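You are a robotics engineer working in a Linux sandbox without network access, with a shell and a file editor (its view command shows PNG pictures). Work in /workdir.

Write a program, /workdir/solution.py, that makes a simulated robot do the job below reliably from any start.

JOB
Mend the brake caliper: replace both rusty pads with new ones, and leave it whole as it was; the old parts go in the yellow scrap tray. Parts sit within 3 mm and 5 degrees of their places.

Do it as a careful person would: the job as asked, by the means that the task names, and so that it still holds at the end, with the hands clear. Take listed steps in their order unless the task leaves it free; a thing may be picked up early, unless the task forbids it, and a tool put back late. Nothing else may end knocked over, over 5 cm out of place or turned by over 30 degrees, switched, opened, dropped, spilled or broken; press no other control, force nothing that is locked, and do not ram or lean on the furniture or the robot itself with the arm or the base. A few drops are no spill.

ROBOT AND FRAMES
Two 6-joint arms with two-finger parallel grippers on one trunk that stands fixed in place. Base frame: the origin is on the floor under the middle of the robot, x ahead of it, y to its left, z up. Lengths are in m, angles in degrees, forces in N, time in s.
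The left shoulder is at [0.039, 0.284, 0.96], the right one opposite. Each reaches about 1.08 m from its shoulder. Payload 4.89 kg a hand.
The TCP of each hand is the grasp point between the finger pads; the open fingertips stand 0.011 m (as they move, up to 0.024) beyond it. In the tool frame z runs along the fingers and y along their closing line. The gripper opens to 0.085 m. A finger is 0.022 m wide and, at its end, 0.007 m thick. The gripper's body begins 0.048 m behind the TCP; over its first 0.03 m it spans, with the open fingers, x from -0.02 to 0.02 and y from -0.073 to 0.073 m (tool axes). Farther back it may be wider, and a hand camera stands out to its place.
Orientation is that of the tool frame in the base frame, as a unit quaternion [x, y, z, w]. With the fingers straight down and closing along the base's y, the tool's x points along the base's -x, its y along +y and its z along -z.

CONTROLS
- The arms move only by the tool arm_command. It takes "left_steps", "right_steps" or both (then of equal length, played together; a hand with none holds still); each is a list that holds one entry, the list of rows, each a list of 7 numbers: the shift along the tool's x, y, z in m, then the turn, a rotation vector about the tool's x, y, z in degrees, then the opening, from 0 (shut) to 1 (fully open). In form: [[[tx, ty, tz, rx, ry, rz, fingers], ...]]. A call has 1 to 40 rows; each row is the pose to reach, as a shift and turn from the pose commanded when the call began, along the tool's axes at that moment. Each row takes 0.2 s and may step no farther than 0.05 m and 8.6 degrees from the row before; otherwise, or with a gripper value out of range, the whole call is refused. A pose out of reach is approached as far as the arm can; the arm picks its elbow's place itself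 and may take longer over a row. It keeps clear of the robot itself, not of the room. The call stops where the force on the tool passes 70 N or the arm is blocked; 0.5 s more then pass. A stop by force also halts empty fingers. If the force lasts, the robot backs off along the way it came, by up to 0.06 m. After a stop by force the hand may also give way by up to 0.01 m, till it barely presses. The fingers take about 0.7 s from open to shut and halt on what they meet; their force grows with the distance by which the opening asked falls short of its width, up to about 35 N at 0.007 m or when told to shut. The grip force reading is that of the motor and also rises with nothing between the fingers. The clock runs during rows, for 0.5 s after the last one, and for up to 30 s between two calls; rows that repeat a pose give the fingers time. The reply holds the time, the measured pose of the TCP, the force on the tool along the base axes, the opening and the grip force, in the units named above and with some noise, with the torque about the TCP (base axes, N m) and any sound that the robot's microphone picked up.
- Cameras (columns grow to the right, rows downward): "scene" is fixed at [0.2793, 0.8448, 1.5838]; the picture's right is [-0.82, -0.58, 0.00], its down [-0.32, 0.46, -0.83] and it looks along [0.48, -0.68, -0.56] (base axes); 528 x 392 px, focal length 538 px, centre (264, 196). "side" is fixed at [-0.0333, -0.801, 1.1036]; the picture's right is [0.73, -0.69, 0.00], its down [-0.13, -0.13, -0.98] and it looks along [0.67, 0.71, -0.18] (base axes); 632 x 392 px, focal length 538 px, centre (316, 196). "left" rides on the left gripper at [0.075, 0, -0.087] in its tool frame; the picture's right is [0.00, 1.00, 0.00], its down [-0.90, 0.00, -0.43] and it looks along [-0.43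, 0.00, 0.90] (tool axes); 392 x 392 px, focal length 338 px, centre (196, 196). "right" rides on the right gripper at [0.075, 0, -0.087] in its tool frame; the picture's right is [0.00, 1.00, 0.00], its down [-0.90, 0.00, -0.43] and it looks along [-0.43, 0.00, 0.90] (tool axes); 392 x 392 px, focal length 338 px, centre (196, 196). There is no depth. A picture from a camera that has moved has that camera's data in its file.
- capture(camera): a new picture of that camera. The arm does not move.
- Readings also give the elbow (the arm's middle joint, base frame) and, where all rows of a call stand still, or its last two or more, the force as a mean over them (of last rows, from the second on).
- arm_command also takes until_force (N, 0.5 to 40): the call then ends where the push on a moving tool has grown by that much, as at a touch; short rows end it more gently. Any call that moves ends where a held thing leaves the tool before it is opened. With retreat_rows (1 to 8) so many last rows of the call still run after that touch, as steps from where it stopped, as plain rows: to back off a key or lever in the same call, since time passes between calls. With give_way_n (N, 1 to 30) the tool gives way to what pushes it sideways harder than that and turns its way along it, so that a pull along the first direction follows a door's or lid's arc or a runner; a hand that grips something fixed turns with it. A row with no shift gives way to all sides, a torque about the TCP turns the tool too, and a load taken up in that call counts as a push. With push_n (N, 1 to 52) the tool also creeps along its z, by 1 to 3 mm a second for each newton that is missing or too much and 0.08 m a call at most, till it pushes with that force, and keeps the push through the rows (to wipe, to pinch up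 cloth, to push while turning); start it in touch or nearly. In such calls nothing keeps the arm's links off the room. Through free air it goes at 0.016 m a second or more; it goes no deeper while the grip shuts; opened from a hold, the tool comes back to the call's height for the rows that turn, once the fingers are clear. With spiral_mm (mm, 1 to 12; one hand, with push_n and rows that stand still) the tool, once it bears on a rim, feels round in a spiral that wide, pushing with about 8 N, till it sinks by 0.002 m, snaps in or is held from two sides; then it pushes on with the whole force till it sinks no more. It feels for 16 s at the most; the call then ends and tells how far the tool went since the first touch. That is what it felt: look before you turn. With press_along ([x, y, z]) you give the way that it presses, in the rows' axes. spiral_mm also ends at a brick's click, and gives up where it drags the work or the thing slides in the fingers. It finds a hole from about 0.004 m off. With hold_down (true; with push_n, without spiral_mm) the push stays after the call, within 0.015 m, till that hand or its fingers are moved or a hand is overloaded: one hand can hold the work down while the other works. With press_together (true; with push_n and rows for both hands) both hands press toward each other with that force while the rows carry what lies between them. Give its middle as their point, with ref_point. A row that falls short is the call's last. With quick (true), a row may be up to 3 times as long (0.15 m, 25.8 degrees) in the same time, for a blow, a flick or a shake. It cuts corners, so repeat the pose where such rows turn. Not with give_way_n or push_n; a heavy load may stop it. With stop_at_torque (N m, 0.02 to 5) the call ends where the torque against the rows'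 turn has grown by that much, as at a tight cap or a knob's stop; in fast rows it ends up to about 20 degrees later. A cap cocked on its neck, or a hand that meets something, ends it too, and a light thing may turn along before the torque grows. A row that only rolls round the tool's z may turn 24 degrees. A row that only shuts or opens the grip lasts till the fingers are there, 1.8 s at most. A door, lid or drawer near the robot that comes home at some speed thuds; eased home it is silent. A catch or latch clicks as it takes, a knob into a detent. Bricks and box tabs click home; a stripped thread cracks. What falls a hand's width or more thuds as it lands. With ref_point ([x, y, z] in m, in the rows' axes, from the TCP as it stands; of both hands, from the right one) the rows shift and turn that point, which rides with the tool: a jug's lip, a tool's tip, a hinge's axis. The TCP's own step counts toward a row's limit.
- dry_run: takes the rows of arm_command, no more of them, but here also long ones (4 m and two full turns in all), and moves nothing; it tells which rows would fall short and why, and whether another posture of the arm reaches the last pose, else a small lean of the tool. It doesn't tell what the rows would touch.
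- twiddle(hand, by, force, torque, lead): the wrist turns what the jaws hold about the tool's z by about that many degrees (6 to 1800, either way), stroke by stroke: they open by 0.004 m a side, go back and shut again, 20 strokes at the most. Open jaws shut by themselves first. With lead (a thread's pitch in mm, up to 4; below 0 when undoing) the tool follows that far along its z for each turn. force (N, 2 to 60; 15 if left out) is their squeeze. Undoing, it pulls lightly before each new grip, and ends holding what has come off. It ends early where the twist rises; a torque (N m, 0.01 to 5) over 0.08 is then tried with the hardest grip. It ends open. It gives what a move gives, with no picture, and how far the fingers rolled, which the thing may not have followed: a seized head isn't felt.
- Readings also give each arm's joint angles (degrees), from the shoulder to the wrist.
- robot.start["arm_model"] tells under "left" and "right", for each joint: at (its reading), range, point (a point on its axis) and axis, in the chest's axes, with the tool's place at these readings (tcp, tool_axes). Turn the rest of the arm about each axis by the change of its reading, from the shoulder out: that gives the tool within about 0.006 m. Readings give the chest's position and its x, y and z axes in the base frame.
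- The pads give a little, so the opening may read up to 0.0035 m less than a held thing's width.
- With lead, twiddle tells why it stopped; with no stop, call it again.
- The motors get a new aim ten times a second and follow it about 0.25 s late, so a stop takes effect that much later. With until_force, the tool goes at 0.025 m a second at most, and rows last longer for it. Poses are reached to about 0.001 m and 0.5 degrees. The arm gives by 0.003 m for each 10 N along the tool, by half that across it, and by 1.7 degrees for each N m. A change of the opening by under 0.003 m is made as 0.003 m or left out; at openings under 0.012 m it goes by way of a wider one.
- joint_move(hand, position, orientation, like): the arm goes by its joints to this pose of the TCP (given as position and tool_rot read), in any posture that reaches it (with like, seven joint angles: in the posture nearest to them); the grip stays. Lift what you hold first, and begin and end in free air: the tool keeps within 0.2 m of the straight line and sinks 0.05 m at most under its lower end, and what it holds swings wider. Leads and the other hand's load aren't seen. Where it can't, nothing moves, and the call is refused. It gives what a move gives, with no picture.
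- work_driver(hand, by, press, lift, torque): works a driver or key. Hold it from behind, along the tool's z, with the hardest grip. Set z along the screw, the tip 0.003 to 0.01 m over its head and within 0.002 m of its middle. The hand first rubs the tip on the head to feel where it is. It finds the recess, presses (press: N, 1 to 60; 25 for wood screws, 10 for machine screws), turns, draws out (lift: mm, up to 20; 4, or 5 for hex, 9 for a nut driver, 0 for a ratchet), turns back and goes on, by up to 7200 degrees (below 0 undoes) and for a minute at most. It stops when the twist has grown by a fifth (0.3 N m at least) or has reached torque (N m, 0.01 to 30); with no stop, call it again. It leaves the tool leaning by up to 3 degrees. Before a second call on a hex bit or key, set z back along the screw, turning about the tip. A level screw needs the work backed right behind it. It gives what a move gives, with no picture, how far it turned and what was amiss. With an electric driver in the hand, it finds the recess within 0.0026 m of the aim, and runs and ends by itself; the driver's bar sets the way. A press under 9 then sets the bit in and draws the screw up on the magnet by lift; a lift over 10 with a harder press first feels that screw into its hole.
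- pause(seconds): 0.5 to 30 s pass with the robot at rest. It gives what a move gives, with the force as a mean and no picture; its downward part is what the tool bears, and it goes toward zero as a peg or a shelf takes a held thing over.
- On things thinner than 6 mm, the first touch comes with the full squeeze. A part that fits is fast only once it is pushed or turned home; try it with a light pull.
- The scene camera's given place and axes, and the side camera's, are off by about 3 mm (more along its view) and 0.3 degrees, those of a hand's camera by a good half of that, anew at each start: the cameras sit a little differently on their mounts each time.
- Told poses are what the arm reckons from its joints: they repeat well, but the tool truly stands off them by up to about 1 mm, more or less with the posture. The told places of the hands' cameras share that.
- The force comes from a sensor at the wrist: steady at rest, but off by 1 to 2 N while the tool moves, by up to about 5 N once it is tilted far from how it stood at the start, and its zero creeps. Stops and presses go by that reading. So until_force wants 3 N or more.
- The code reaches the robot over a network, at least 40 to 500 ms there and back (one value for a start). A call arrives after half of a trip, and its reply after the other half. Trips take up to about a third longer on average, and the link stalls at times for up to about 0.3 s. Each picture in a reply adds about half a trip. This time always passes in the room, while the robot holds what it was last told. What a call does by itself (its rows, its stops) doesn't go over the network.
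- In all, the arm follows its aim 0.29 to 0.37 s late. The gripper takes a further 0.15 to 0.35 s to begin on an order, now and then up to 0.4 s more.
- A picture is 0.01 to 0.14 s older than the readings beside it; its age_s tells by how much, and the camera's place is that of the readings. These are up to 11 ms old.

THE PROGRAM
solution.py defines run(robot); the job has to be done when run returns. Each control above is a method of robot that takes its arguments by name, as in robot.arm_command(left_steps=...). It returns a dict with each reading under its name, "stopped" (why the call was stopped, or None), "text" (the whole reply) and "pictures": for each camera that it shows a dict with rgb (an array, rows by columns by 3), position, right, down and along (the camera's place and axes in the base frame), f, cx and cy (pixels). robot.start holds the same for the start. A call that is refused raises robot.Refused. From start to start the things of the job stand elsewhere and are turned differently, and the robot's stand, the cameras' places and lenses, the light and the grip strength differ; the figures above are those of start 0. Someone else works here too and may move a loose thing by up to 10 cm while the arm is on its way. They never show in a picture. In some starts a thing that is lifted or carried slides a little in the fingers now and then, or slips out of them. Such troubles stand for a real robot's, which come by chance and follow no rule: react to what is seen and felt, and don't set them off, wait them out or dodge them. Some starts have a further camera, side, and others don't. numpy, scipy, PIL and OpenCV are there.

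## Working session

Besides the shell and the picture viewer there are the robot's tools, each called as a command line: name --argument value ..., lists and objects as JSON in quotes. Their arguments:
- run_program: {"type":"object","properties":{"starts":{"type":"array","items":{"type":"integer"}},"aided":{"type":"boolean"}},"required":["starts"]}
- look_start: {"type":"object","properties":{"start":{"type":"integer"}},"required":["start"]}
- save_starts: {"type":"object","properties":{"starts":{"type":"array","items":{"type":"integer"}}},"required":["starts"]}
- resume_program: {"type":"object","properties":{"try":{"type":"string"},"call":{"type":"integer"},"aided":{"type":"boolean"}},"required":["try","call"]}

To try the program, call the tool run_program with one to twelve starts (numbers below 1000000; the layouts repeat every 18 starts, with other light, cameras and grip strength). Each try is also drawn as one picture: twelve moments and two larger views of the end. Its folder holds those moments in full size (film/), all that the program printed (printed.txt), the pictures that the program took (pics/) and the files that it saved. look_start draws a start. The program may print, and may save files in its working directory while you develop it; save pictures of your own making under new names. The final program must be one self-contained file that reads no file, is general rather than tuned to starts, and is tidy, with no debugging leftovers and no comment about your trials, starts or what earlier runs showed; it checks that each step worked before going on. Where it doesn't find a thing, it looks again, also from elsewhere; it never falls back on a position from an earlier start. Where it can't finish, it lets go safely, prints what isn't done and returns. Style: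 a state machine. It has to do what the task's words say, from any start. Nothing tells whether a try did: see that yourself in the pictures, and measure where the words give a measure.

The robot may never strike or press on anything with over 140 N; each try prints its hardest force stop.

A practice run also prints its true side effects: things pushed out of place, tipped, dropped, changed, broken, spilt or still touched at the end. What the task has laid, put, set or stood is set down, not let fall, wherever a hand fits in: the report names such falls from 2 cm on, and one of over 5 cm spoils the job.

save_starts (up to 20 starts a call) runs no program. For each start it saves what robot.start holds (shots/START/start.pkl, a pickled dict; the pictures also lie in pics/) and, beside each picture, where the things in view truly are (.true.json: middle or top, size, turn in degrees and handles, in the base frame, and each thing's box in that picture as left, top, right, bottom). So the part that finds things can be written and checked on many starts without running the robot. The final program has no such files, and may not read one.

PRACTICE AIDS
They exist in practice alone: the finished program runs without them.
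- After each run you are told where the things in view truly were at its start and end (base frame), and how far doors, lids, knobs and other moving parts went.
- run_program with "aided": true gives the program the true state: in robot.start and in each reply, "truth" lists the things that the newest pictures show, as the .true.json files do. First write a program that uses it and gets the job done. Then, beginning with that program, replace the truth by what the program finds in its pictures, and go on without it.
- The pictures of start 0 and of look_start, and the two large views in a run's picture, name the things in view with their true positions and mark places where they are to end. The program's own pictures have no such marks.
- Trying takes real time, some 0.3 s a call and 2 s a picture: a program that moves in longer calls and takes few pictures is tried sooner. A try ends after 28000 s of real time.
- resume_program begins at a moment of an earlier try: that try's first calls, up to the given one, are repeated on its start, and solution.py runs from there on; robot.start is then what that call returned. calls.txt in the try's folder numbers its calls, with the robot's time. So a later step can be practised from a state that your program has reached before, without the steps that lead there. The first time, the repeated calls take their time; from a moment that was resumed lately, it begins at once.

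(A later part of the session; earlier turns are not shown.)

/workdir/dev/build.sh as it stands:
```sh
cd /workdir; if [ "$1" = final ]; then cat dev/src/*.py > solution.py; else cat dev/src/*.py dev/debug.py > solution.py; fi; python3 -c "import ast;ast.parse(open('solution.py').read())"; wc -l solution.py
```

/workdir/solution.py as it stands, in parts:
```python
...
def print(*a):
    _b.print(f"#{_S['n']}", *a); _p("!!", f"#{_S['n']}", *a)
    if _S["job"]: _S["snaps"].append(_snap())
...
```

View /workdir/dev/v.png

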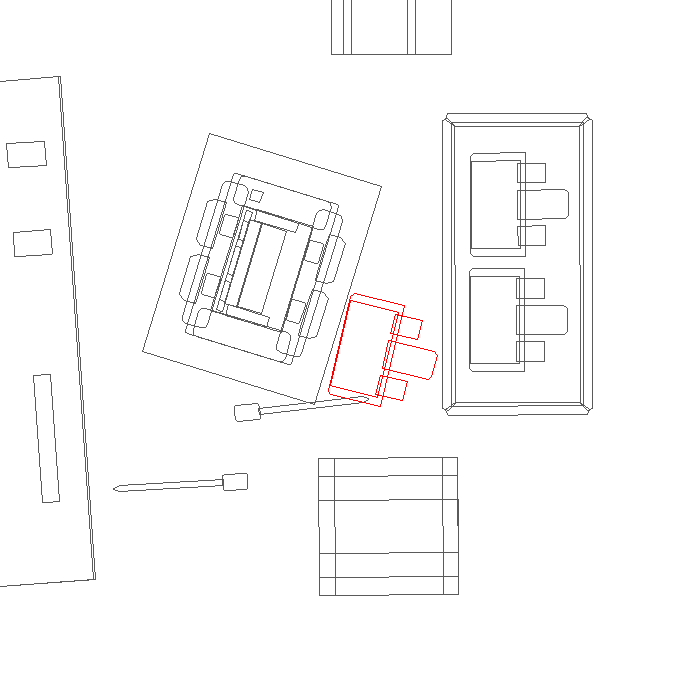

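```bash
cd /workdir && bash dev/build.sh final && wc -l solution.py && awk 'length>120' solution.py | head; python -c "import ast;ast.parse(open('/workdir/solution.py').read())" && grep -n -i -E "truth|debug|pickle|open\(|imwrite|\.save\(|start [0-9]|trial|earlier run|TODO|DROPS|MOVES" solution.py; grep -n "print(" solution.py
```

```text
1863 solution.py
1863 solution.py
441:        def misses(trial):
442:            pose = nudge(body.pose, anchor, trial)
518:        trials = scattered(poses, 50, size * np.asarray(freedom), pivot, random)
519:        results = score(trials)
522:        scores[better], poses[better] = results[winners[better]], trials[winners[better]]
1479:                print(f"{state.__name__}: {trouble}")
1657:        print("Both pads are changed.")
1668:        print(f"Not done: {sum(pad.host is not world.tray for pad in world.old_pads)} rusty pad(s) not in the tray,",
```

```bash
cd /workdir && sed -n 1,330p solution.py
```

```text
"""Change both pads of a brake caliper with a two-armed robot.

The hand cameras find every thing by fitting its model to the pictures. While one hand holds the caliper down, the
other draws the two pins. The rusty pads go in the scrap tray, the new ones in the caliper, and the pins back into
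their holes. Each step is checked; if one fails, the robot looks over the table again and goes on from what it sees.
"""
import contextlib
import functools
import itertools

import cv2
import numpy as np
from scipy.sparse.csgraph import dijkstra
from scipy.spatial import ConvexHull
from scipy.spatial.distance import cdist
from scipy.spatial.transform import Rotation

MM = 1e-3
X, Y, Z = np.eye(3)
HANDS = ("right", "left")


# ---------------------------------------------------------------- poses (4 x 4, metres, degrees)

def unit(v):
    v = np.asarray(v, float)
    return v / (np.linalg.norm(v, axis=-1, keepdims=True) + 1e-12)


def frame(place=(0, 0, 0), axes=None):
    pose = np.eye(4)
    pose[:3, 3] = place
    if axes is not None:
        pose[:3, :3] = axes
    return pose


def shift(x=0.0, y=0.0, z=0.0):
    """A shift given in millimetres."""
    return frame(np.array([x, y, z]) * MM)


def turn(axis, degrees):
    return frame(axes=cv2.Rodrigues(unit(axis) * np.radians(degrees))[0])


def inverse(pose):
    return frame(-pose[:3, :3].T @ pose[:3, 3], pose[:3, :3].T)


def apply(pose, points):
    return np.asarray(points) @ pose[:3, :3].T + pose[:3, 3]


def moved(pose, by):
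    return frame(pose[:3, 3] + by, pose[:3, :3])


def raised(pose, mm):
    return moved(pose, Z * mm * MM)


def heading(v):
    return np.degrees(np.arctan2(v[1], v[0]))


def upright(place, yaw):
    return frame(place) @ turn(Z, yaw)


def rigid(pose):
    """A pose rid of the rounding errors in its axes."""
    return frame(pose[:3, 3], Rotation.from_matrix(pose[:3, :3]).as_matrix())


def levelled(pose):
    """A pose rolled about its x till its y is level."""
    across = unit(np.cross(Z, pose[:3, 0]))
    return frame(pose[:3, 3], np.column_stack([pose[:3, 0], across, np.cross(pose[:3, 0], across)]))


def rotation_vector(pose):
    return Rotation.from_matrix(pose[:3, :3]).as_rotvec(degrees=True)


def apart(a, b):
    """Distance (mm) and angle (degrees) between two poses."""
    return np.linalg.norm(a[:3, 3] - b[:3, 3]) / MM, np.linalg.norm(rotation_vector(inverse(a) @ b))


def route(waypoints, mm, degrees):
    """Poses along straight lines between waypoints, at most so far apart. The first is left out."""
    poses = []
    for a, b in zip(waypoints, waypoints[1:]):
        distance, angle = apart(a, b)
        count = int(max(distance / mm, angle / degrees)) + 1
        twist = rotation_vector(inverse(a) @ b)
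        for share in np.arange(1, count + 1) / count:
            poses.append(moved(a, share * (b - a)[:3, 3]) @ turn(twist, share * angle))
    return poses


# ---------------------------------------------------------------- shapes (given in millimetres)

class Solid:
    """A convex piece of one colour. Pieces that are not `exact` hide things but give no outline."""

    def __init__(self, colour, points, exact=True):
        points = np.asarray(points, float) * MM
        hull = ConvexHull(points)
        self.colour, self.exact = colour, exact
        self.points = points[hull.vertices]
        self.planes = hull.equations[np.unique(hull.equations.round(6), axis=0, return_index=True)[1]]
        self.low, self.high = self.points.min(0), self.points.max(0)
        self.centre = (self.low + self.high) / 2
        self.radius = np.linalg.norm(self.points - self.centre, axis=1).max()


def box(colour, xs, ys, zs, rounding=0.0, exact=True):
    low, high = np.sort(np.array([xs, ys, zs], float)).T
    signs = np.array(list(itertools.product((-1, 1), repeat=3)))
    corners = (low + high) / 2 + signs * ((high - low) / 2 - rounding)
    octant = unit([d for d in itertools.product((0, 1), repeat=3) if any(d)]) * rounding * 1.03
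    return Solid(colour, (corners[:, None] + signs[:, None] * np.minimum(octant, rounding)).reshape(-1, 3), exact)


def lathe(colour, profile, y=0.0, z=0.0, sides=20, exact=True):
    """A round piece along x, from (x, radius) pairs."""
    angles = np.arange(sides) * 2 * np.pi / sides
    return Solid(colour, [(x, y + r * np.cos(a), z + r * np.sin(a)) for x, r in profile for a in angles], exact)


def plate(colour, xs, half_outline, y=0.0, exact=True):
    """A flat piece across x, mirrored about y, from (half width, z) pairs."""
    return Solid(colour, [(x, y + s * w, z) for x in xs for s in (-1, 1) for w, z in half_outline], exact)


class Body:
    """Solids at a pose."""

    def __init__(self, solids, pose):
        self.solids, self.pose = solids, pose

    def at(self, pose):
        return Body(self.solids, pose)

    @property
    def place(self):
        return self.pose[:3, 3]


def cast(bodies, origin, rays):
    """Depth, in ray lengths, and colour of what each ray meets first."""
    depth, colour = np.full(len(rays), np.inf), np.full(len(rays), "", "U8")
    lengths = np.linalg.norm(rays, axis=1)
    for body in bodies:
        start, ways = apply(inverse(body.pose), origin), rays @ body.pose[:3, :3]
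        for solid in body.solids:
            to = solid.centre - start
            reach = to @ to - solid.radius ** 2
            near = np.flatnonzero(ways @ to > np.sqrt(reach) * lengths) if reach > 0 else np.arange(len(rays))
            if not len(near):
                continue
            slope = ways[near] @ solid.planes[:, :3].T
            slope[slope == 0] = 1e-12
            t = -(solid.planes[:, :3] @ start + solid.planes[:, 3]) / slope
            enter, leave = np.where(slope < 0, t, -np.inf).max(1), np.where(slope > 0, t, np.inf).min(1)
            hit = (enter < leave) & (enter > 0) & (enter < depth[near])
            depth[near[hit]], colour[near[hit]] = enter[hit], solid.colour
    return depth, colour


def clearance(balls, bodies, horizon=0.03):
    """The least gap between balls (x, y, z, radius) and bodies, `horizon` at the most."""
    least = horizon
    for body in bodies:
        low, high = np.array([s.low for s in body.solids]), np.array([s.high for s in body.solids])
        centres, radii = apply(inverse(body.pose), balls[:, :3]), balls[:, 3]
        near = np.maximum(low.min(0) - centres, centres - high.max(0)).max(1) - radii < least
        if not near.any():
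            continue
        centres, radii = centres[near], radii[near]
        outside = np.maximum(low[:, None] - centres, centres - high[:, None])
        gaps = np.linalg.norm(np.maximum(outside, 0), axis=2) + np.minimum(outside.max(2), 0) - radii
        for solid, gap in zip(body.solids, gaps):
            close = gap < least
            if close.any():
                faces = (centres[close] @ solid.planes[:, :3].T + solid.planes[:, 3]).max(1) - radii[close]
                least = min(least, np.maximum(gap[close], faces).min())
    return least


# ---------------------------------------------------------------- the things of the job (millimetres)

SIDES = (-1, 1)

# Caliper: the pins go in along x, z is up from the table.
CALIPER = [
    box("steel", (-75, 75), (-95, 95), (0, 9), exact=False),
    box("red", (-46, 46), (-70, 70), (22, 26), 1.9),
    box("pocket", (-31, 31), (-46, 46), (9, 26.5), exact=False),
    box("steel", (-10.5, 10.5), (-36, 36), (26, 65), exact=False),
    box("brass", (18, 27), (-61, -52), (66, 86), exact=False),
    *[box("red", (30 * s, 52 * s), (-62, 62), (25, 68), 4.5) for s in SIDES],
    *[box("red", (-40, 40), (45 * s, 70 * s), (25, 68), 4.5) for s in SIDES],
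    *[box("red", (-18, 18), (37 * s, 46 * s), (26, 65), exact=False) for s in SIDES],
    *[lathe("red", [(45 * s, 20), (54.7 * s, 20), (59.7 * s, 16.7)], 24 * t, 46.7, 24) for s in SIDES for t in SIDES],
    *[box("red", (31 * s, 43 * s), (26 * t - 9, 26 * t + 9), (60, 89), 1.5) for s in SIDES for t in SIDES],
]
PIN_SEATS = [shift(-53, 26 * s, 80) for s in SIDES]
PAD_SEATS = [shift(24, 0, 26) @ turn(Z, 180), shift(-24, 0, 26)]

# Pin: from the middle of its head, x towards its point.
PIN = [lathe("brass", [(-10, 5.9), (-9, 6.8), (9, 6.8), (10, 5.9)]),
       lathe("steel", [(10, 2.5), (97, 2.5), (102, 0.6)], sides=8)]
# How a pin may lie on the rest, from its seat: as it should, further back, or with its head on the first rib.
PIN_RESTING = [shift(), shift(-6), *[shift(along, 0, 6) @ turn(Y, 6) for along in (7, 13, 19)]]
# Till it is so far out of the caliper, a pin sits tight. Once it is loose, its head sags and looks further out.
PIN_TIGHT, PIN_LOOSE, PIN_SAG = 42, 51, shift(4, 0, -5.5) @ turn(Y, -4.5)
PIN_LYING = shift(z=7.4) @ turn(Y, 2.9)


def pad_solids(colour, lining):
    """A pad from the middle of its plate's foot: x towards the lining, z towards the tab."""
    return [plate(colour, (-2.2, 2.2), [(40.2, 0.6), (43, 3), (43, 46.3)]),
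            plate(colour, (-2.2, 2.2), [(12, 40), (12, 79.3), (9.3, 82)]),
            *[plate(colour, (-2.2, 2.2), [(8.1, 40), (8.1, 63)], 26.2 * s) for s in SIDES],
            box("lining", (2.2, 2.2 + lining), (-36.4, 36.4), (1.5, 42.1))]


NEW_PAD, OLD_PAD = pad_solids("blue", 10), pad_solids("rust", 3)

RACK = [box("wood", (-57, 57), (-58, 58), (0, 6)), box("wood", (-22, 22), (-58, 58), (0, 24.5)),
        *[box("wood", (42 * s, 57 * s), (-58, 58), (0, 24.5)) for s in SIDES],
        *[box("wood", (-57, 57), (45 * s, 58 * s), (0, 24.5)) for s in SIDES]]
# The pads come facing each other, but either slot also takes one the other way round.
RACK_SEATS = [shift(37, 0, 6) @ turn(Z, 180), shift(-37, 0, 6), shift(27, 0, 6), shift(-27, 0, 6) @ turn(Z, 180)]

REST = [box("wood", (-50, 50), (-40, 40), (0, 4)),
        box("wood", (-19.8, -13.3), (-40, 40), (0, 22)), box("wood", (33.4, 40), (-40, 40), (0, 22))]
REST_SEATS = [shift(-32.5, 20 * s, 21.5) for s in SIDES]

TRAY = [box("yellow", (-55, 55), (-118, 118), (0, 4)),
        *[Solid("yellow", [(x * s, y * t, z) for t in SIDES for x, y, z in
                           ((52, 116, 0), (55, 116, 0), (58, 122, 28), (62.5, 120, 28))]) for s in SIDES],
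        *[Solid("yellow", [(x * t, y * s, z) for t in SIDES for x, y, z in
                           ((52, 115, 0), (52, 118, 0), (60, 121, 28), (58, 125.5, 28))]) for s in SIDES]]


def sheet(colour, ys, ups, lift=0):
    """A patch on the leaflet, a leaning card that faces -x."""
    return Solid(colour, [(0.448 * up - 97 - lift + x, y, 0.894 * up) for x in (0, 2) for y in ys for up in ups], False)


LEAFLET = [sheet("paper", (-210, 210), (0, 297)), box("paper", (-95, 97), (-210, 210), (0, 4), exact=False),
           sheet("red", (80, 157), (180, 206), 1), sheet("red", (37, 143), (60, 86), 1),
           sheet("red", (-83, -63), (40, 106), 1), sheet("red", (-157, -137), (40, 106), 1)]
TABLE = [box("table", (-2000, 2000), (-2000, 2000), (-60, 0), exact=False)]


# ---------------------------------------------------------------- pictures

def ramp(value, zero, one):
    return np.clip((value - zero) / (one - zero), 0, 1)


def likeness(rgb, colour):
    """How much each pixel looks like a colour, from 0 to 1. Yellow and brass look the same."""
    r, g, b = rgb[..., 0], rgb[..., 1], rgb[..., 2]
    reddish, yellowish = (r - g) / (r + g + 20), (g - b) / (g + b + 20)
    if colour == "lining":
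        grain = np.abs(g - cv2.medianBlur(g, 5)) / (cv2.blur(g, (5, 5)) + 20)
        return ramp(cv2.medianBlur(grain, 5), 0.008, 0.03) * ramp(np.abs(reddish) + np.abs(yellowish), 0.2, 0.1)
    if colour == "red":
        return ramp(reddish - np.maximum(yellowish, 0), 0.18, 0.36)
    if colour == "blue":
        return ramp(yellowish, -0.08, -0.18) * ramp(reddish, 0.02, -0.04)
    if colour == "wood":
        return (ramp(yellowish, 0.06, 0.11) * ramp(yellowish, 0.32, 0.24) * ramp(reddish, 0.03, 0.07)
                * ramp(yellowish - reddish, -0.04, 0.0))
    if colour == "rust":
        return (ramp(reddish, 0.07, 0.12) * ramp(reddish, 0.4, 0.3) * ramp(yellowish, 0.015, 0.045)
                * ramp(yellowish - reddish, 0.01, -0.03))
    return ramp(yellowish, 0.2, 0.32) * ramp(reddish, 0.34, 0.24)


class View:
    """One picture with its camera. `robot` holds the parts of the robot that may hide things."""

    def __init__(self, picture, pose, robot=(), gains=1.0):
        self.rgb = (np.asarray(picture["rgb"]) * gains).astype(np.float32)
        self.pose, self.robot = pose, list(robot)
        self.focal, self.middle = picture["f"], np.array([picture["cx"], picture["cy"]])
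        self.size = np.array(self.rgb.shape[1::-1])
        self.origin = pose[:3, 3]
        self.maps = {}

    def project(self, points):
        local = apply(inverse(self.pose), points)
        return local[..., :2] / np.maximum(local[..., 2:], 1e-3) * self.focal + self.middle

    def rays(self, pixels):
        slopes = (np.asarray(pixels, float) - self.middle) / self.focal
        return np.concatenate([slopes, np.ones(slopes.shape[:-1] + (1,))], -1) @ self.pose[:3, :3].T

    def on_level(self, pixels, height):
        rays = self.rays(pixels)
        return self.origin + rays * (height - self.origin[2]) / np.minimum(rays[..., 2:], -1e-3)

    def covers(self, pixels, border=2):
        return ((pixels > border) & (pixels < self.size - border)).all(-1)

    def map(self, colour):
        if colour not in self.maps:
            self.maps[colour] = likeness(cv2.GaussianBlur(self.rgb, (0, 0), 0.7), colour).astype(np.float32)
        return self.maps[colour]

    def compare(self, earlier, height):
        """Map what has come into the picture since an earlier view of the table from the same place."""
        pixels = np.stack(np.meshgrid(*[np.arange(n) + 0.5 for n in self.size]), -1)
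        before = self.sample(earlier.rgb, earlier.project(self.on_level(pixels, height)))
        now, before = (cv2.GaussianBlur(rgb, (0, 0), 0.8) + 15 for rgb in (self.rgb, before))
        before *= np.median(now / before, axis=(0, 1))
        change = np.maximum(cv2.erode(before, None) - now, now - cv2.dilate(before, None)).max(2) / now.mean(2)
        self.maps["new"] = ramp(change, 0.04, 0.14).astype(np.float32)
        self.maps["new brass"] = self.maps["new"] * self.map("brass")

    @staticmethod
    def sample(image, pixels):
        where = (pixels - 0.5).clip(-9, 9999).astype(np.float32)
```

run_program --starts '[612,613,614,615,616,617,618,619,620,621,622,623]'

```text
start 612: the program ran to its end; ended at 476 s after 201 calls; force stops 0; side effects: none; picture: runs/027_start612/film.png
truly, at the start (base frame, m): red caliper middle [0.899, -0.057, 0.784], turned -68.0 degrees; new blue pad middle [0.842, 0.19, 0.787], turned -90.0 degrees; new blue pad middle [0.778, 0.19, 0.787], turned 90.0 degrees; pad pin middle [0.883, -0.036, 0.82], turned -68.0 degrees; pad pin middle [0.902, -0.084, 0.82], turned -68.0 degrees; rusty pad middle [0.92, -0.049, 0.807], turned -68.0 degrees; rusty pad middle [0.878, -0.066, 0.807], turned 112.0 degrees; scrap top [0.703, -0.03, 0.744], turned -90.0 degrees; yellow scrap tray middle [0.703, -0.03, 0.754], turned -90.0 degrees
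truly, at the end (base frame, m): red caliper middle [0.9, -0.058, 0.784], turned -68.0 degrees; new blue pad middle [0.917, -0.05, 0.807], turned -69.0 degrees; new blue pad middle [0.882, -0.064, 0.807], turned 112.0 degrees; pad pin middle [0.884, -0.036, 0.82], turned -69.0 degrees; pad pin middle [0.903, -0.084, 0.82], turned -68.0 degrees; rusty pad middle [0.703, 0.016, 0.748], turned 180.0 degrees; rusty pad middle [0.703, -0.079, 0.748], turned 0.0 degrees; scrap top [0.703, -0.03, 0.744], turned -90.0 degrees
Both pads are changed.

start 613: the program ran to its end; ended at 521 s after 201 calls; force stops 0; side effects: none; picture: runs/027_start613/film.png
truly, at the start (base frame, m): red caliper middle [0.903, -0.129, 0.784], turned -109.0 degrees; new blue pad middle [0.842, 0.09, 0.787], turned -90.0 degrees; new blue pad middle [0.778, 0.09, 0.787], turned 90.0 degrees; pad pin middle [0.905, -0.102, 0.82], turned -109.0 degrees; pad pin middle [0.888, -0.151, 0.82], turned -109.0 degrees; rusty pad middle [0.924, -0.137, 0.807], turned -109.0 degrees; rusty pad middle [0.882, -0.122, 0.807], turned 71.0 degrees; scrap top [0.703, -0.13, 0.744], turned -90.0 degrees; yellow scrap tray middle [0.703, -0.13, 0.754], turned -90.0 degrees
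truly, at the end (base frame, m): red caliper middle [0.903, -0.129, 0.784], turned -109.0 degrees; new blue pad middle [0.921, -0.136, 0.807], turned -109.0 degrees; new blue pad middle [0.885, -0.123, 0.807], turned 71.0 degrees; pad pin middle [0.905, -0.102, 0.82], turned -109.0 degrees; pad pin middle [0.888, -0.152, 0.82], turned -109.0 degrees; rusty pad middle [0.702, -0.177, 0.748], turned 0.0 degrees; rusty pad middle [0.703, -0.07, 0.748], turned 0.0 degrees; scrap top [0.703, -0.13, 0.744], turned -90.0 degrees
Both pads are changed.

start 614: the program ran to its end; ended at 513 s after 203 calls; force stops 0; side effects: none; picture: runs/027_start614/film.png
truly, at the start (base frame, m): red caliper middle [0.896, -0.055, 0.784], turned -69.0 degrees; new blue pad middle [0.842, 0.14, 0.787], turned -90.0 degrees; new blue pad middle [0.778, 0.14, 0.787], turned 90.0 degrees; pad pin middle [0.88, -0.033, 0.82], turned -69.0 degrees; pad pin middle [0.898, -0.082, 0.82], turned -69.0 degrees; rusty pad middle [0.917, -0.047, 0.807], turned -69.0 degrees; rusty pad middle [0.874, -0.063, 0.807], turned 111.0 degrees; scrap top [0.703, -0.08, 0.744], turned -90.0 degrees; yellow scrap tray middle [0.703, -0.08, 0.754], turned -90.0 degrees
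truly, at the end (base frame, m): red caliper middle [0.896, -0.055, 0.784], turned -69.0 degrees; new blue pad middle [0.914, -0.048, 0.807], turned -70.0 degrees; new blue pad middle [0.878, -0.061, 0.807], turned 111.0 degrees; pad pin middle [0.88, -0.033, 0.82], turned -69.0 degrees; pad pin middle [0.899, -0.082, 0.82], turned -70.0 degrees; rusty pad middle [0.703, -0.034, 0.748], turned -180.0 degrees; rusty pad middle [0.702, -0.128, 0.748], turned 0.0 degrees; scrap top [0.703, -0.08, 0.744], turned -90.0 degrees
Both pads are changed.

start 615: the program ran to its end; ended at 487 s after 209 calls; force stops 0; side effects: none; picture: runs/027_start615/film.png
truly, at the start (base frame, m): red caliper middle [0.871, -0.116, 0.784], turned -94.0 degrees; new blue pad middle [0.842, 0.14, 0.787], turned -90.0 degrees; new blue pad middle [0.778, 0.14, 0.787], turned 90.0 degrees; pad pin middle [0.866, -0.09, 0.82], turned -94.0 degrees; pad pin middle [0.862, -0.142, 0.82], turned -94.0 degrees; rusty pad middle [0.894, -0.118, 0.807], turned -94.0 degrees; rusty pad middle [0.849, -0.115, 0.807], turned 86.0 degrees; scrap top [0.703, -0.08, 0.744], turned -90.0 degrees; yellow scrap tray middle [0.703, -0.08, 0.754], turned -90.0 degrees
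truly, at the end (base frame, m): red caliper middle [0.872, -0.117, 0.784], turned -94.0 degrees; new blue pad middle [0.891, -0.118, 0.807], turned -94.0 degrees; new blue pad middle [0.853, -0.115, 0.807], turned 86.0 degrees; pad pin middle [0.867, -0.09, 0.82], turned -95.0 degrees; pad pin middle [0.863, -0.142, 0.82], turned -94.0 degrees; rusty pad middle [0.704, -0.034, 0.748], turned 180.0 degrees; rusty pad middle [0.703, -0.14, 0.748], turned 180.0 degrees; scrap top [0.703, -0.08, 0.744], turned -90.0 degrees
Both pads are changed.

start 616: the program ran to its end; ended at 537 s after 203 calls; force stops 0; side effects: none; picture: runs/027_start616/film.png
truly, at the start (base frame, m): red caliper middle [0.874, 0.115, 0.784], turned -17.0 degrees; new blue pad middle [0.66, 0.042, 0.787], turned 0.0 degrees; new blue pad middle [0.66, -0.022, 0.787], turned 180.0 degrees; pad pin middle [0.847, 0.116, 0.82], turned -17.0 degrees; pad pin middle [0.897, 0.101, 0.82], turned -17.0 degrees; rusty pad middle [0.881, 0.137, 0.807], turned -17.0 degrees; rusty pad middle [0.867, 0.094, 0.807], turned 163.0 degrees; scrap top [0.88, -0.097, 0.744], turned 0.0 degrees; brake pad leaflet middle [0.831, 0.365, 0.873], turned 5.0 degrees
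truly, at the end (base frame, m): red caliper middle [0.874, 0.115, 0.784], turned -17.0 degrees; new blue pad middle [0.869, 0.097, 0.807], turned 163.0 degrees; new blue pad middle [0.88, 0.133, 0.807], turned -17.0 degrees; pad pin middle [0.848, 0.116, 0.82], turned -17.0 degrees; pad pin middle [0.897, 0.101, 0.82], turned -17.0 degrees; rusty pad middle [0.927, -0.098, 0.748], turned 180.0 degrees; rusty pad middle [0.832, -0.097, 0.748], turned 0.0 degrees; scrap top [0.88, -0.097, 0.744], turned 0.0 degrees
Both pads are changed.

start 617: the program ran to its end; ended at 514 s after 203 calls; force stops 0; side effects: none; picture: runs/027_start617/film.png
truly, at the start (base frame, m): red caliper middle [0.901, -0.158, 0.784], turned -120.0 degrees; new blue pad middle [0.842, 0.09, 0.787], turned -90.0 degrees; new blue pad middle [0.778, 0.09, 0.787], turned 90.0 degrees; pad pin middle [0.907, -0.132, 0.82], turned -120.0 degrees; pad pin middle [0.881, -0.177, 0.82], turned -120.0 degrees; rusty pad middle [0.92, -0.17, 0.807], turned -120.0 degrees; rusty pad middle [0.881, -0.147, 0.807], turned 60.0 degrees; scrap top [0.703, -0.13, 0.744], turned -90.0 degrees; yellow scrap tray middle [0.703, -0.13, 0.754], turned -90.0 degrees
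truly, at the end (base frame, m): red caliper middle [0.901, -0.158, 0.784], turned -120.0 degrees; new blue pad middle [0.917, -0.168, 0.807], turned -120.0 degrees; new blue pad middle [0.884, -0.148, 0.807], turned 59.0 degrees; pad pin middle [0.908, -0.132, 0.82], turned -120.0 degrees; pad pin middle [0.882, -0.177, 0.82], turned -120.0 degrees; rusty pad middle [0.704, -0.176, 0.748], turned 0.0 degrees; rusty pad middle [0.703, -0.07, 0.748], turned 0.0 degrees; scrap top [0.703, -0.13, 0.744], turned -90.0 degrees
Both pads are changed.

start 618: the program ran to its end; ended at 474 s after 201 calls; force stops 0; side effects: none; picture: runs/027_start618/film.png
truly, at the start (base frame, m): red caliper middle [0.904, -0.18, 0.784], turned -57.0 degrees; new blue pad middle [0.842, 0.14, 0.787], turned -90.0 degrees; new blue pad middle [0.778, 0.14, 0.787], turned 90.0 degrees; pad pin middle [0.884, -0.162, 0.82], turned -57.0 degrees; pad pin middle [0.912, -0.205, 0.82], turned -57.0 degrees; rusty pad middle [0.923, -0.167, 0.807], turned -57.0 degrees; rusty pad middle [0.885, -0.192, 0.807], turned 123.0 degrees; scrap top [0.703, -0.08, 0.744], turned -90.0 degrees; yellow scrap tray middle [0.703, -0.08, 0.754], turned -90.0 degrees
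truly, at the end (base frame, m): red caliper middle [0.905, -0.18, 0.784], turned -57.0 degrees; new blue pad middle [0.921, -0.17, 0.807], turned -57.0 degrees; new blue pad middle [0.889, -0.191, 0.807], turned 123.0 degrees; pad pin middle [0.885, -0.162, 0.82], turned -57.0 degrees; pad pin middle [0.913, -0.206, 0.82], turned -57.0 degrees; rusty pad middle [0.702, -0.032, 0.748], turned 180.0 degrees; rusty pad middle [0.702, -0.14, 0.748], turned -180.0 degrees; scrap top [0.703, -0.08, 0.744], turned -90.0 degrees
Both pads are changed.

start 619: the program ran to its end; ended at 480 s after 205 calls; force stops 0; side effects: none; picture: runs/027_start619/film.png
truly, at the start (base frame, m): red caliper middle [0.896, -0.087, 0.784], turned -61.0 degrees; new blue pad middle [0.842, 0.14, 0.787], turned -90.0 degrees; new blue pad middle [0.778, 0.14, 0.787], turned 90.0 degrees; pad pin middle [0.877, -0.068, 0.82], turned -61.0 degrees; pad pin middle [0.902, -0.114, 0.82], turned -61.0 degrees; rusty pad middle [0.916, -0.076, 0.807], turned -61.0 degrees; rusty pad middle [0.877, -0.098, 0.807], turned 119.0 degrees; scrap top [0.703, -0.08, 0.744], turned -90.0 degrees; yellow scrap tray middle [0.703, -0.08, 0.754], turned -90.0 degrees
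truly, at the end (base frame, m): red caliper middle [0.897, -0.088, 0.784], turned -62.0 degrees; new blue pad middle [0.913, -0.078, 0.807], turned -61.0 degrees; new blue pad middle [0.88, -0.097, 0.807], turned 119.0 degrees; pad pin middle [0.878, -0.068, 0.82], turned -62.0 degrees; pad pin middle [0.903, -0.114, 0.82], turned -62.0 degrees; rusty pad middle [0.703, -0.034, 0.748], turned -180.0 degrees; rusty pad middle [0.703, -0.14, 0.748], turned 180.0 degrees; scrap top [0.703, -0.08, 0.744], turned -90.0 degrees
Both pads are changed.

start 620: the program ran to its end; ended at 522 s after 203 calls; force stops 0; side effects: none; picture: runs/027_start620/film.png
truly, at the start (base frame, m): red caliper middle [0.895, -0.107, 0.784], turned -103.0 degrees; new blue pad middle [0.842, 0.09, 0.787], turned -90.0 degrees; new blue pad middle [0.778, 0.09, 0.787], turned 90.0 degrees; pad pin middle [0.894, -0.08, 0.82], turned -103.0 degrees; pad pin middle [0.883, -0.131, 0.82], turned -103.0 degrees; rusty pad middle [0.917, -0.112, 0.807], turned -103.0 degrees; rusty pad middle [0.873, -0.102, 0.807], turned 77.0 degrees; scrap top [0.703, -0.13, 0.744], turned -90.0 degrees; yellow scrap tray middle [0.703, -0.13, 0.754], turned -90.0 degrees
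truly, at the end (base frame, m): red caliper middle [0.896, -0.107, 0.784], turned -103.0 degrees; new blue pad middle [0.914, -0.111, 0.807], turned -103.0 degrees; new blue pad middle [0.877, -0.103, 0.807], turned 77.0 degrees; pad pin middle [0.895, -0.08, 0.82], turned -103.0 degrees; pad pin middle [0.883, -0.131, 0.82], turned -103.0 degrees; rusty pad middle [0.702, -0.176, 0.748], turned 0.0 degrees; rusty pad middle [0.703, -0.068, 0.748], turned 0.0 degrees; scrap top [0.703, -0.13, 0.744], turned -90.0 degrees
Both pads are changed.

start 621: the program ran to its end; ended at 479 s after 201 calls; force stops 0; side effects: none; picture: runs/027_start621/film.png
truly, at the start (base frame, m): red caliper middle [0.905, -0.09, 0.784], turned -97.0 degrees; new blue pad middle [0.842, 0.19, 0.787], turned -90.0 degrees; new blue pad middle [0.778, 0.19, 0.787], turned 90.0 degrees; pad pin middle [0.901, -0.063, 0.82], turned -97.0 degrees; pad pin middle [0.895, -0.115, 0.82], turned -97.0 degrees; rusty pad middle [0.927, -0.093, 0.807], turned -97.0 degrees; rusty pad middle [0.883, -0.087, 0.807], turned 83.0 degrees; scrap top [0.703, -0.03, 0.744], turned -90.0 degrees; yellow scrap tray middle [0.703, -0.03, 0.754], turned -90.0 degrees
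truly, at the end (base frame, m): red caliper middle [0.905, -0.09, 0.784], turned -97.0 degrees; new blue pad middle [0.925, -0.093, 0.807], turned -97.0 degrees; new blue pad middle [0.887, -0.088, 0.807], turned 83.0 degrees; pad pin middle [0.901, -0.064, 0.82], turned -97.0 degrees; pad pin middle [0.895, -0.115, 0.82], turned -97.0 degrees; rusty pad middle [0.703, 0.016, 0.748], turned -180.0 degrees; rusty pad middle [0.703, -0.079, 0.748], turned 0.0 degrees; scrap top [0.703, -0.03, 0.744], turned -90.0 degrees
Both pads are changed.

start 622: the program ran to its end; ended at 555 s after 203 calls; force stops 0; side effects: none; picture: runs/027_start622/film.png
truly, at the start (base frame, m): red caliper middle [0.939, -0.187, 0.784], turned -85.0 degrees; new blue pad middle [0.842, 0.09, 0.787], turned -90.0 degrees; new blue pad middle [0.778, 0.09, 0.787], turned 90.0 degrees; pad pin middle [0.93, -0.161, 0.82], turned -85.0 degrees; pad pin middle [0.934, -0.213, 0.82], turned -85.0 degrees; rusty pad middle [0.962, -0.185, 0.807], turned -85.0 degrees; rusty pad middle [0.917, -0.188, 0.807], turned 95.0 degrees; scrap top [0.703, -0.13, 0.744], turned -90.0 degrees; yellow scrap tray middle [0.703, -0.13, 0.754], turned -90.0 degrees
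truly, at the end (base frame, m): red caliper middle [0.94, -0.187, 0.784], turned -86.0 degrees; new blue pad middle [0.959, -0.185, 0.807], turned -86.0 degrees; new blue pad middle [0.921, -0.189, 0.807], turned 94.0 degrees; pad pin middle [0.931, -0.161, 0.82], turned -86.0 degrees; pad pin middle [0.935, -0.213, 0.82], turned -86.0 degrees; rusty pad middle [0.703, -0.176, 0.748], turned 0.0 degrees; rusty pad middle [0.702, -0.083, 0.748], turned 0.0 degrees; scrap top [0.703, -0.13, 0.744], turned -90.0 degrees
Both pads are changed.

start 623: the program ran to its end; ended at 512 s after 205 calls; force stops 0; side effects: none; picture: runs/027_start623/film.png
truly, at the start (base frame, m): red caliper middle [0.878, -0.029, 0.784], turned -80.0 degrees; new blue pad middle [0.842, 0.24, 0.787], turned -90.0 degrees; new blue pad middle [0.778, 0.24, 0.787], turned 90.0 degrees; pad pin middle [0.867, -0.004, 0.82], turned -80.0 degrees; pad pin middle [0.876, -0.055, 0.82], turned -80.0 degrees; rusty pad middle [0.901, -0.025, 0.807], turned -80.0 degrees; rusty pad middle [0.856, -0.032, 0.807], turned 100.0 degrees; scrap top [0.703, 0.02, 0.744], turned -90.0 degrees
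truly, at the end (base frame, m): red caliper middle [0.879, -0.029, 0.784], turned -80.0 degrees; new blue pad middle [0.898, -0.025, 0.807], turned -80.0 degrees; new blue pad middle [0.86, -0.032, 0.807], turned 100.0 degrees; pad pin middle [0.868, -0.004, 0.82], turned -80.0 degrees; pad pin middle [0.877, -0.056, 0.82], turned -80.0 degrees; rusty pad middle [0.704, 0.081, 0.748], turned 180.0 degrees; rusty pad middle [0.703, -0.029, 0.748], turned 0.0 degrees; scrap top [0.703, 0.02, 0.744], turned -90.0 degrees
Both pads are changed.
```

View /workdir/runs/027_start615/film.png

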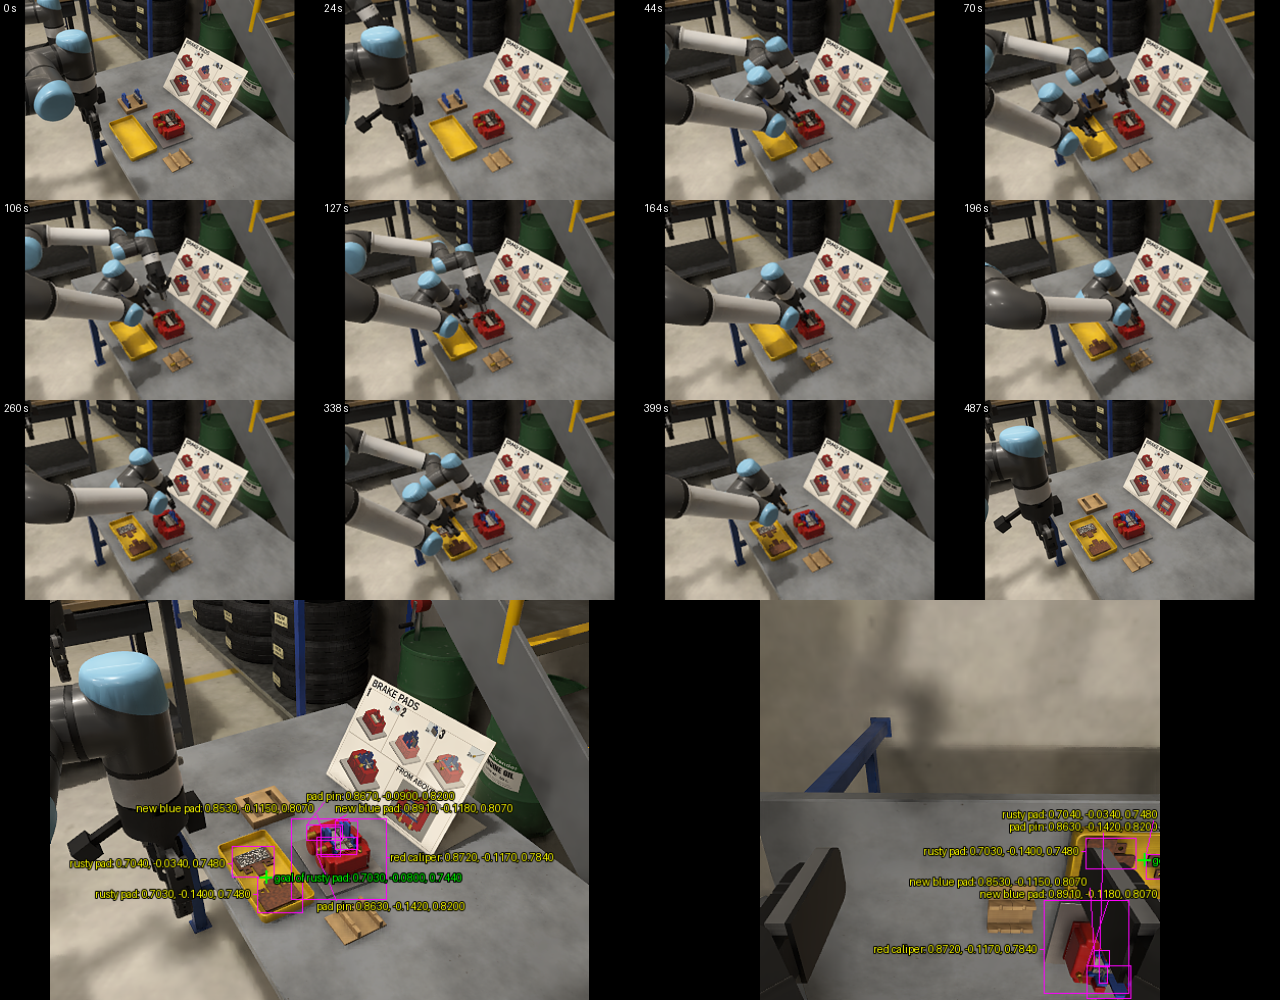

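```bash
cd /workdir && ls runs/027_start615 runs/027_start615/film && for s in $(seq 612 623); do echo "== $s: $(cat runs/027_start$s/printed.txt | tr '\n' '|')"; done; head -20 runs/027_start615/calls.txt
```

```text
runs/027_start615:
calls.txt
film
film.png
pics
printed.txt
solution.py

runs/027_start615/film:
00_0s.png
01_24s.png
02_44s.png
03_70s.png
04_106s.png
05_127s.png
06_164s.png
07_196s.png
08_260s.png
09_338s.png
10_399s.png
11_487s.png
== 612: Both pads are changed.|
== 613: Both pads are changed.|
== 614: Both pads are changed.|
== 615: Both pads are changed.|
== 616: Both pads are changed.|
== 617: Both pads are changed.|
== 618: Both pads are changed.|
== 619: Both pads are changed.|
== 620: Both pads are changed.|
== 621: Both pads are changed.|
== 622: Both pads are changed.|
== 623: Both pads are changed.|
1 1.3 s arm_command
2 2.8 s arm_command
3 5.1 s arm_command
4 7.6 s arm_command
5 7.7 s capture
6 10.0 s arm_command
7 10.1 s capture
8 13.0 s arm_command
9 13.1 s capture
10 16.2 s arm_command
11 18.7 s arm_command
12 18.9 s capture
13 21.2 s arm_command
14 21.3 s capture
15 24.2 s arm_command
16 24.3 s capture
17 32.7 s arm_command
18 36.2 s arm_command
19 38.2 s arm_command
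20 38.3 s capture
```

```bash
cd /workdir && cat > dev/measure.py <<'EOF'
import numpy as np, sys
def loc(c, p):
    a=np.radians(c[2]); d=(np.array(p[:2])-c[:2])*1000
    return np.array([d@[np.cos(a),np.sin(a)], d@[-np.sin(a),np.cos(a)]]), (p[2]-c[2]+180)%360-180
def check(s,c0,pins0,old0,c1,pins1,new1):
    e=[];an=[]
    for a,b in zip(pins0,pins1):
        (p,t),(q,u)=loc(c0,a),loc(c1,b); e.append(np.linalg.norm(p-q)); an.append(abs((t-u+180)%360-180))
    for b in new1:
        q,u=loc(c1,b)
        p,t=min((loc(c0,a) for a in old0), key=lambda r:np.linalg.norm(r[0]-q))
        p=p-[0,3.5*np.sign(p[1])]      # the lining is 7 mm thicker
        e.append(np.linalg.norm(p-q)); an.append(abs((t-u+180)%360-180))
    print(s,"pins mm",np.round(e[:2],1),"pads mm",np.round(e[2:],1),"deg",max(an))
if __name__=="__main__":
    exec(open(sys.argv[1]).read())
EOF
cat > /tmp/m27.py <<'EOF'
check(612,(.899,-.057,-68),[(.883,-.036,-68),(.902,-.084,-68)],[(.92,-.049,-68),(.878,-.066,112)],(.9,-.058,-68),[(.884,-.036,-69),(.903,-.084,-68)],[(.917,-.05,-69),(.882,-.064,112)])
check(613,(.903,-.129,-109),[(.905,-.102,-109),(.888,-.151,-109)],[(.924,-.137,-109),(.882,-.122,71)],(.903,-.129,-109),[(.905,-.102,-109),(.888,-.152,-109)],[(.921,-.136,-109),(.885,-.123,71)])
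check(614,(.896,-.055,-69),[(.88,-.033,-69),(.898,-.082,-69)],[(.917,-.047,-69),(.874,-.063,111)],(.896,-.055,-69),[(.88,-.033,-69),(.899,-.082,-70)],[(.914,-.048,-70),(.878,-.061,111)])
check(615,(.871,-.116,-94),[(.866,-.09,-94),(.862,-.142,-94)],[(.894,-.118,-94),(.849,-.115,86)],(.872,-.117,-94),[(.867,-.09,-95),(.863,-.142,-94)],[(.891,-.118,-94),(.853,-.115,86)])
check(616,(.874,.115,-17),[(.847,.116,-17),(.897,.101,-17)],[(.881,.137,-17),(.867,.094,163)],(.874,.115,-17),[(.848,.116,-17),(.897,.101,-17)],[(.869,.097,163),(.88,.133,-17)])
check(617,(.901,-.158,-120),[(.907,-.132,-120),(.881,-.177,-120)],[(.92,-.17,-120),(.881,-.147,60)],(.901,-.158,-120),[(.908,-.132,-120),(.882,-.177,-120)],[(.917,-.168,-120),(.884,-.148,59)])
check(618,(.904,-.18,-57),[(.884,-.162,-57),(.912,-.205,-57)],[(.923,-.167,-57),(.885,-.192,123)],(.905,-.18,-57),[(.885,-.162,-57),(.913,-.206,-57)],[(.921,-.17,-57),(.889,-.191,123)])
check(619,(.896,-.087,-61),[(.877,-.068,-61),(.902,-.114,-61)],[(.916,-.076,-61),(.877,-.098,119)],(.897,-.088,-62),[(.878,-.068,-62),(.903,-.114,-62)],[(.913,-.078,-61),(.88,-.097,119)])
check(620,(.895,-.107,-103),[(.894,-.08,-103),(.883,-.131,-103)],[(.917,-.112,-103),(.873,-.102,77)],(.896,-.107,-103),[(.895,-.08,-103),(.883,-.131,-103)],[(.914,-.111,-103),(.877,-.103,77)])
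check(621,(.905,-.09,-97),[(.901,-.063,-97),(.895,-.115,-97)],[(.927,-.093,-97),(.883,-.087,83)],(.905,-.09,-97),[(.901,-.064,-97),(.895,-.115,-97)],[(.925,-.093,-97),(.887,-.088,83)])
check(622,(.939,-.187,-85),[(.93,-.161,-85),(.934,-.213,-85)],[(.962,-.185,-85),(.917,-.188,95)],(.94,-.187,-86),[(.931,-.161,-86),(.935,-.213,-86)],[(.959,-.185,-86),(.921,-.189,94)])
check(623,(.878,-.029,-80),[(.867,-.004,-80),(.876,-.055,-80)],[(.901,-.025,-80),(.856,-.032,100)],(.879,-.029,-80),[(.868,-.004,-80),(.877,-.056,-80)],[(.898,-.025,-80),(.86,-.032,100)])
EOF
python dev/measure.py /tmp/m27.py; cmp solution.py runs/027_start615/solution.py && echo same; cat runs/027_start6*/calls.txt | awk '{ $1="";$2="";$3=""; print }' | sort | uniq -c
```

```text
612 pins mm [1. 1.] pads mm [1.5 1.7] deg 1
613 pins mm [0. 1.] pads mm [0.3 0.3] deg 0
614 pins mm [0. 1.] pads mm [0.4 1. ] deg 1
615 pins mm [1. 1.] pads mm [0.9 1.3] deg 1
616 pins mm [1. 0.] pads mm [1.  0.7] deg 0
617 pins mm [1. 1.] pads mm [0.3 0.8] deg 1
618 pins mm [0. 1.] pads mm [1.1 0.9] deg 0
619 pins mm [0.8 1.2] pads mm [1.5 0.9] deg 1
620 pins mm [0. 1.] pads mm [0.6 0.5] deg 0
621 pins mm [1. 0.] pads mm [1.5 0.8] deg 0
622 pins mm [0.5 0.5] pads mm [0.8 1.7] deg 0
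623 pins mm [0. 1.] pads mm [0.8 0.8] deg 0
same
   1813    arm_command
    625    capture
```

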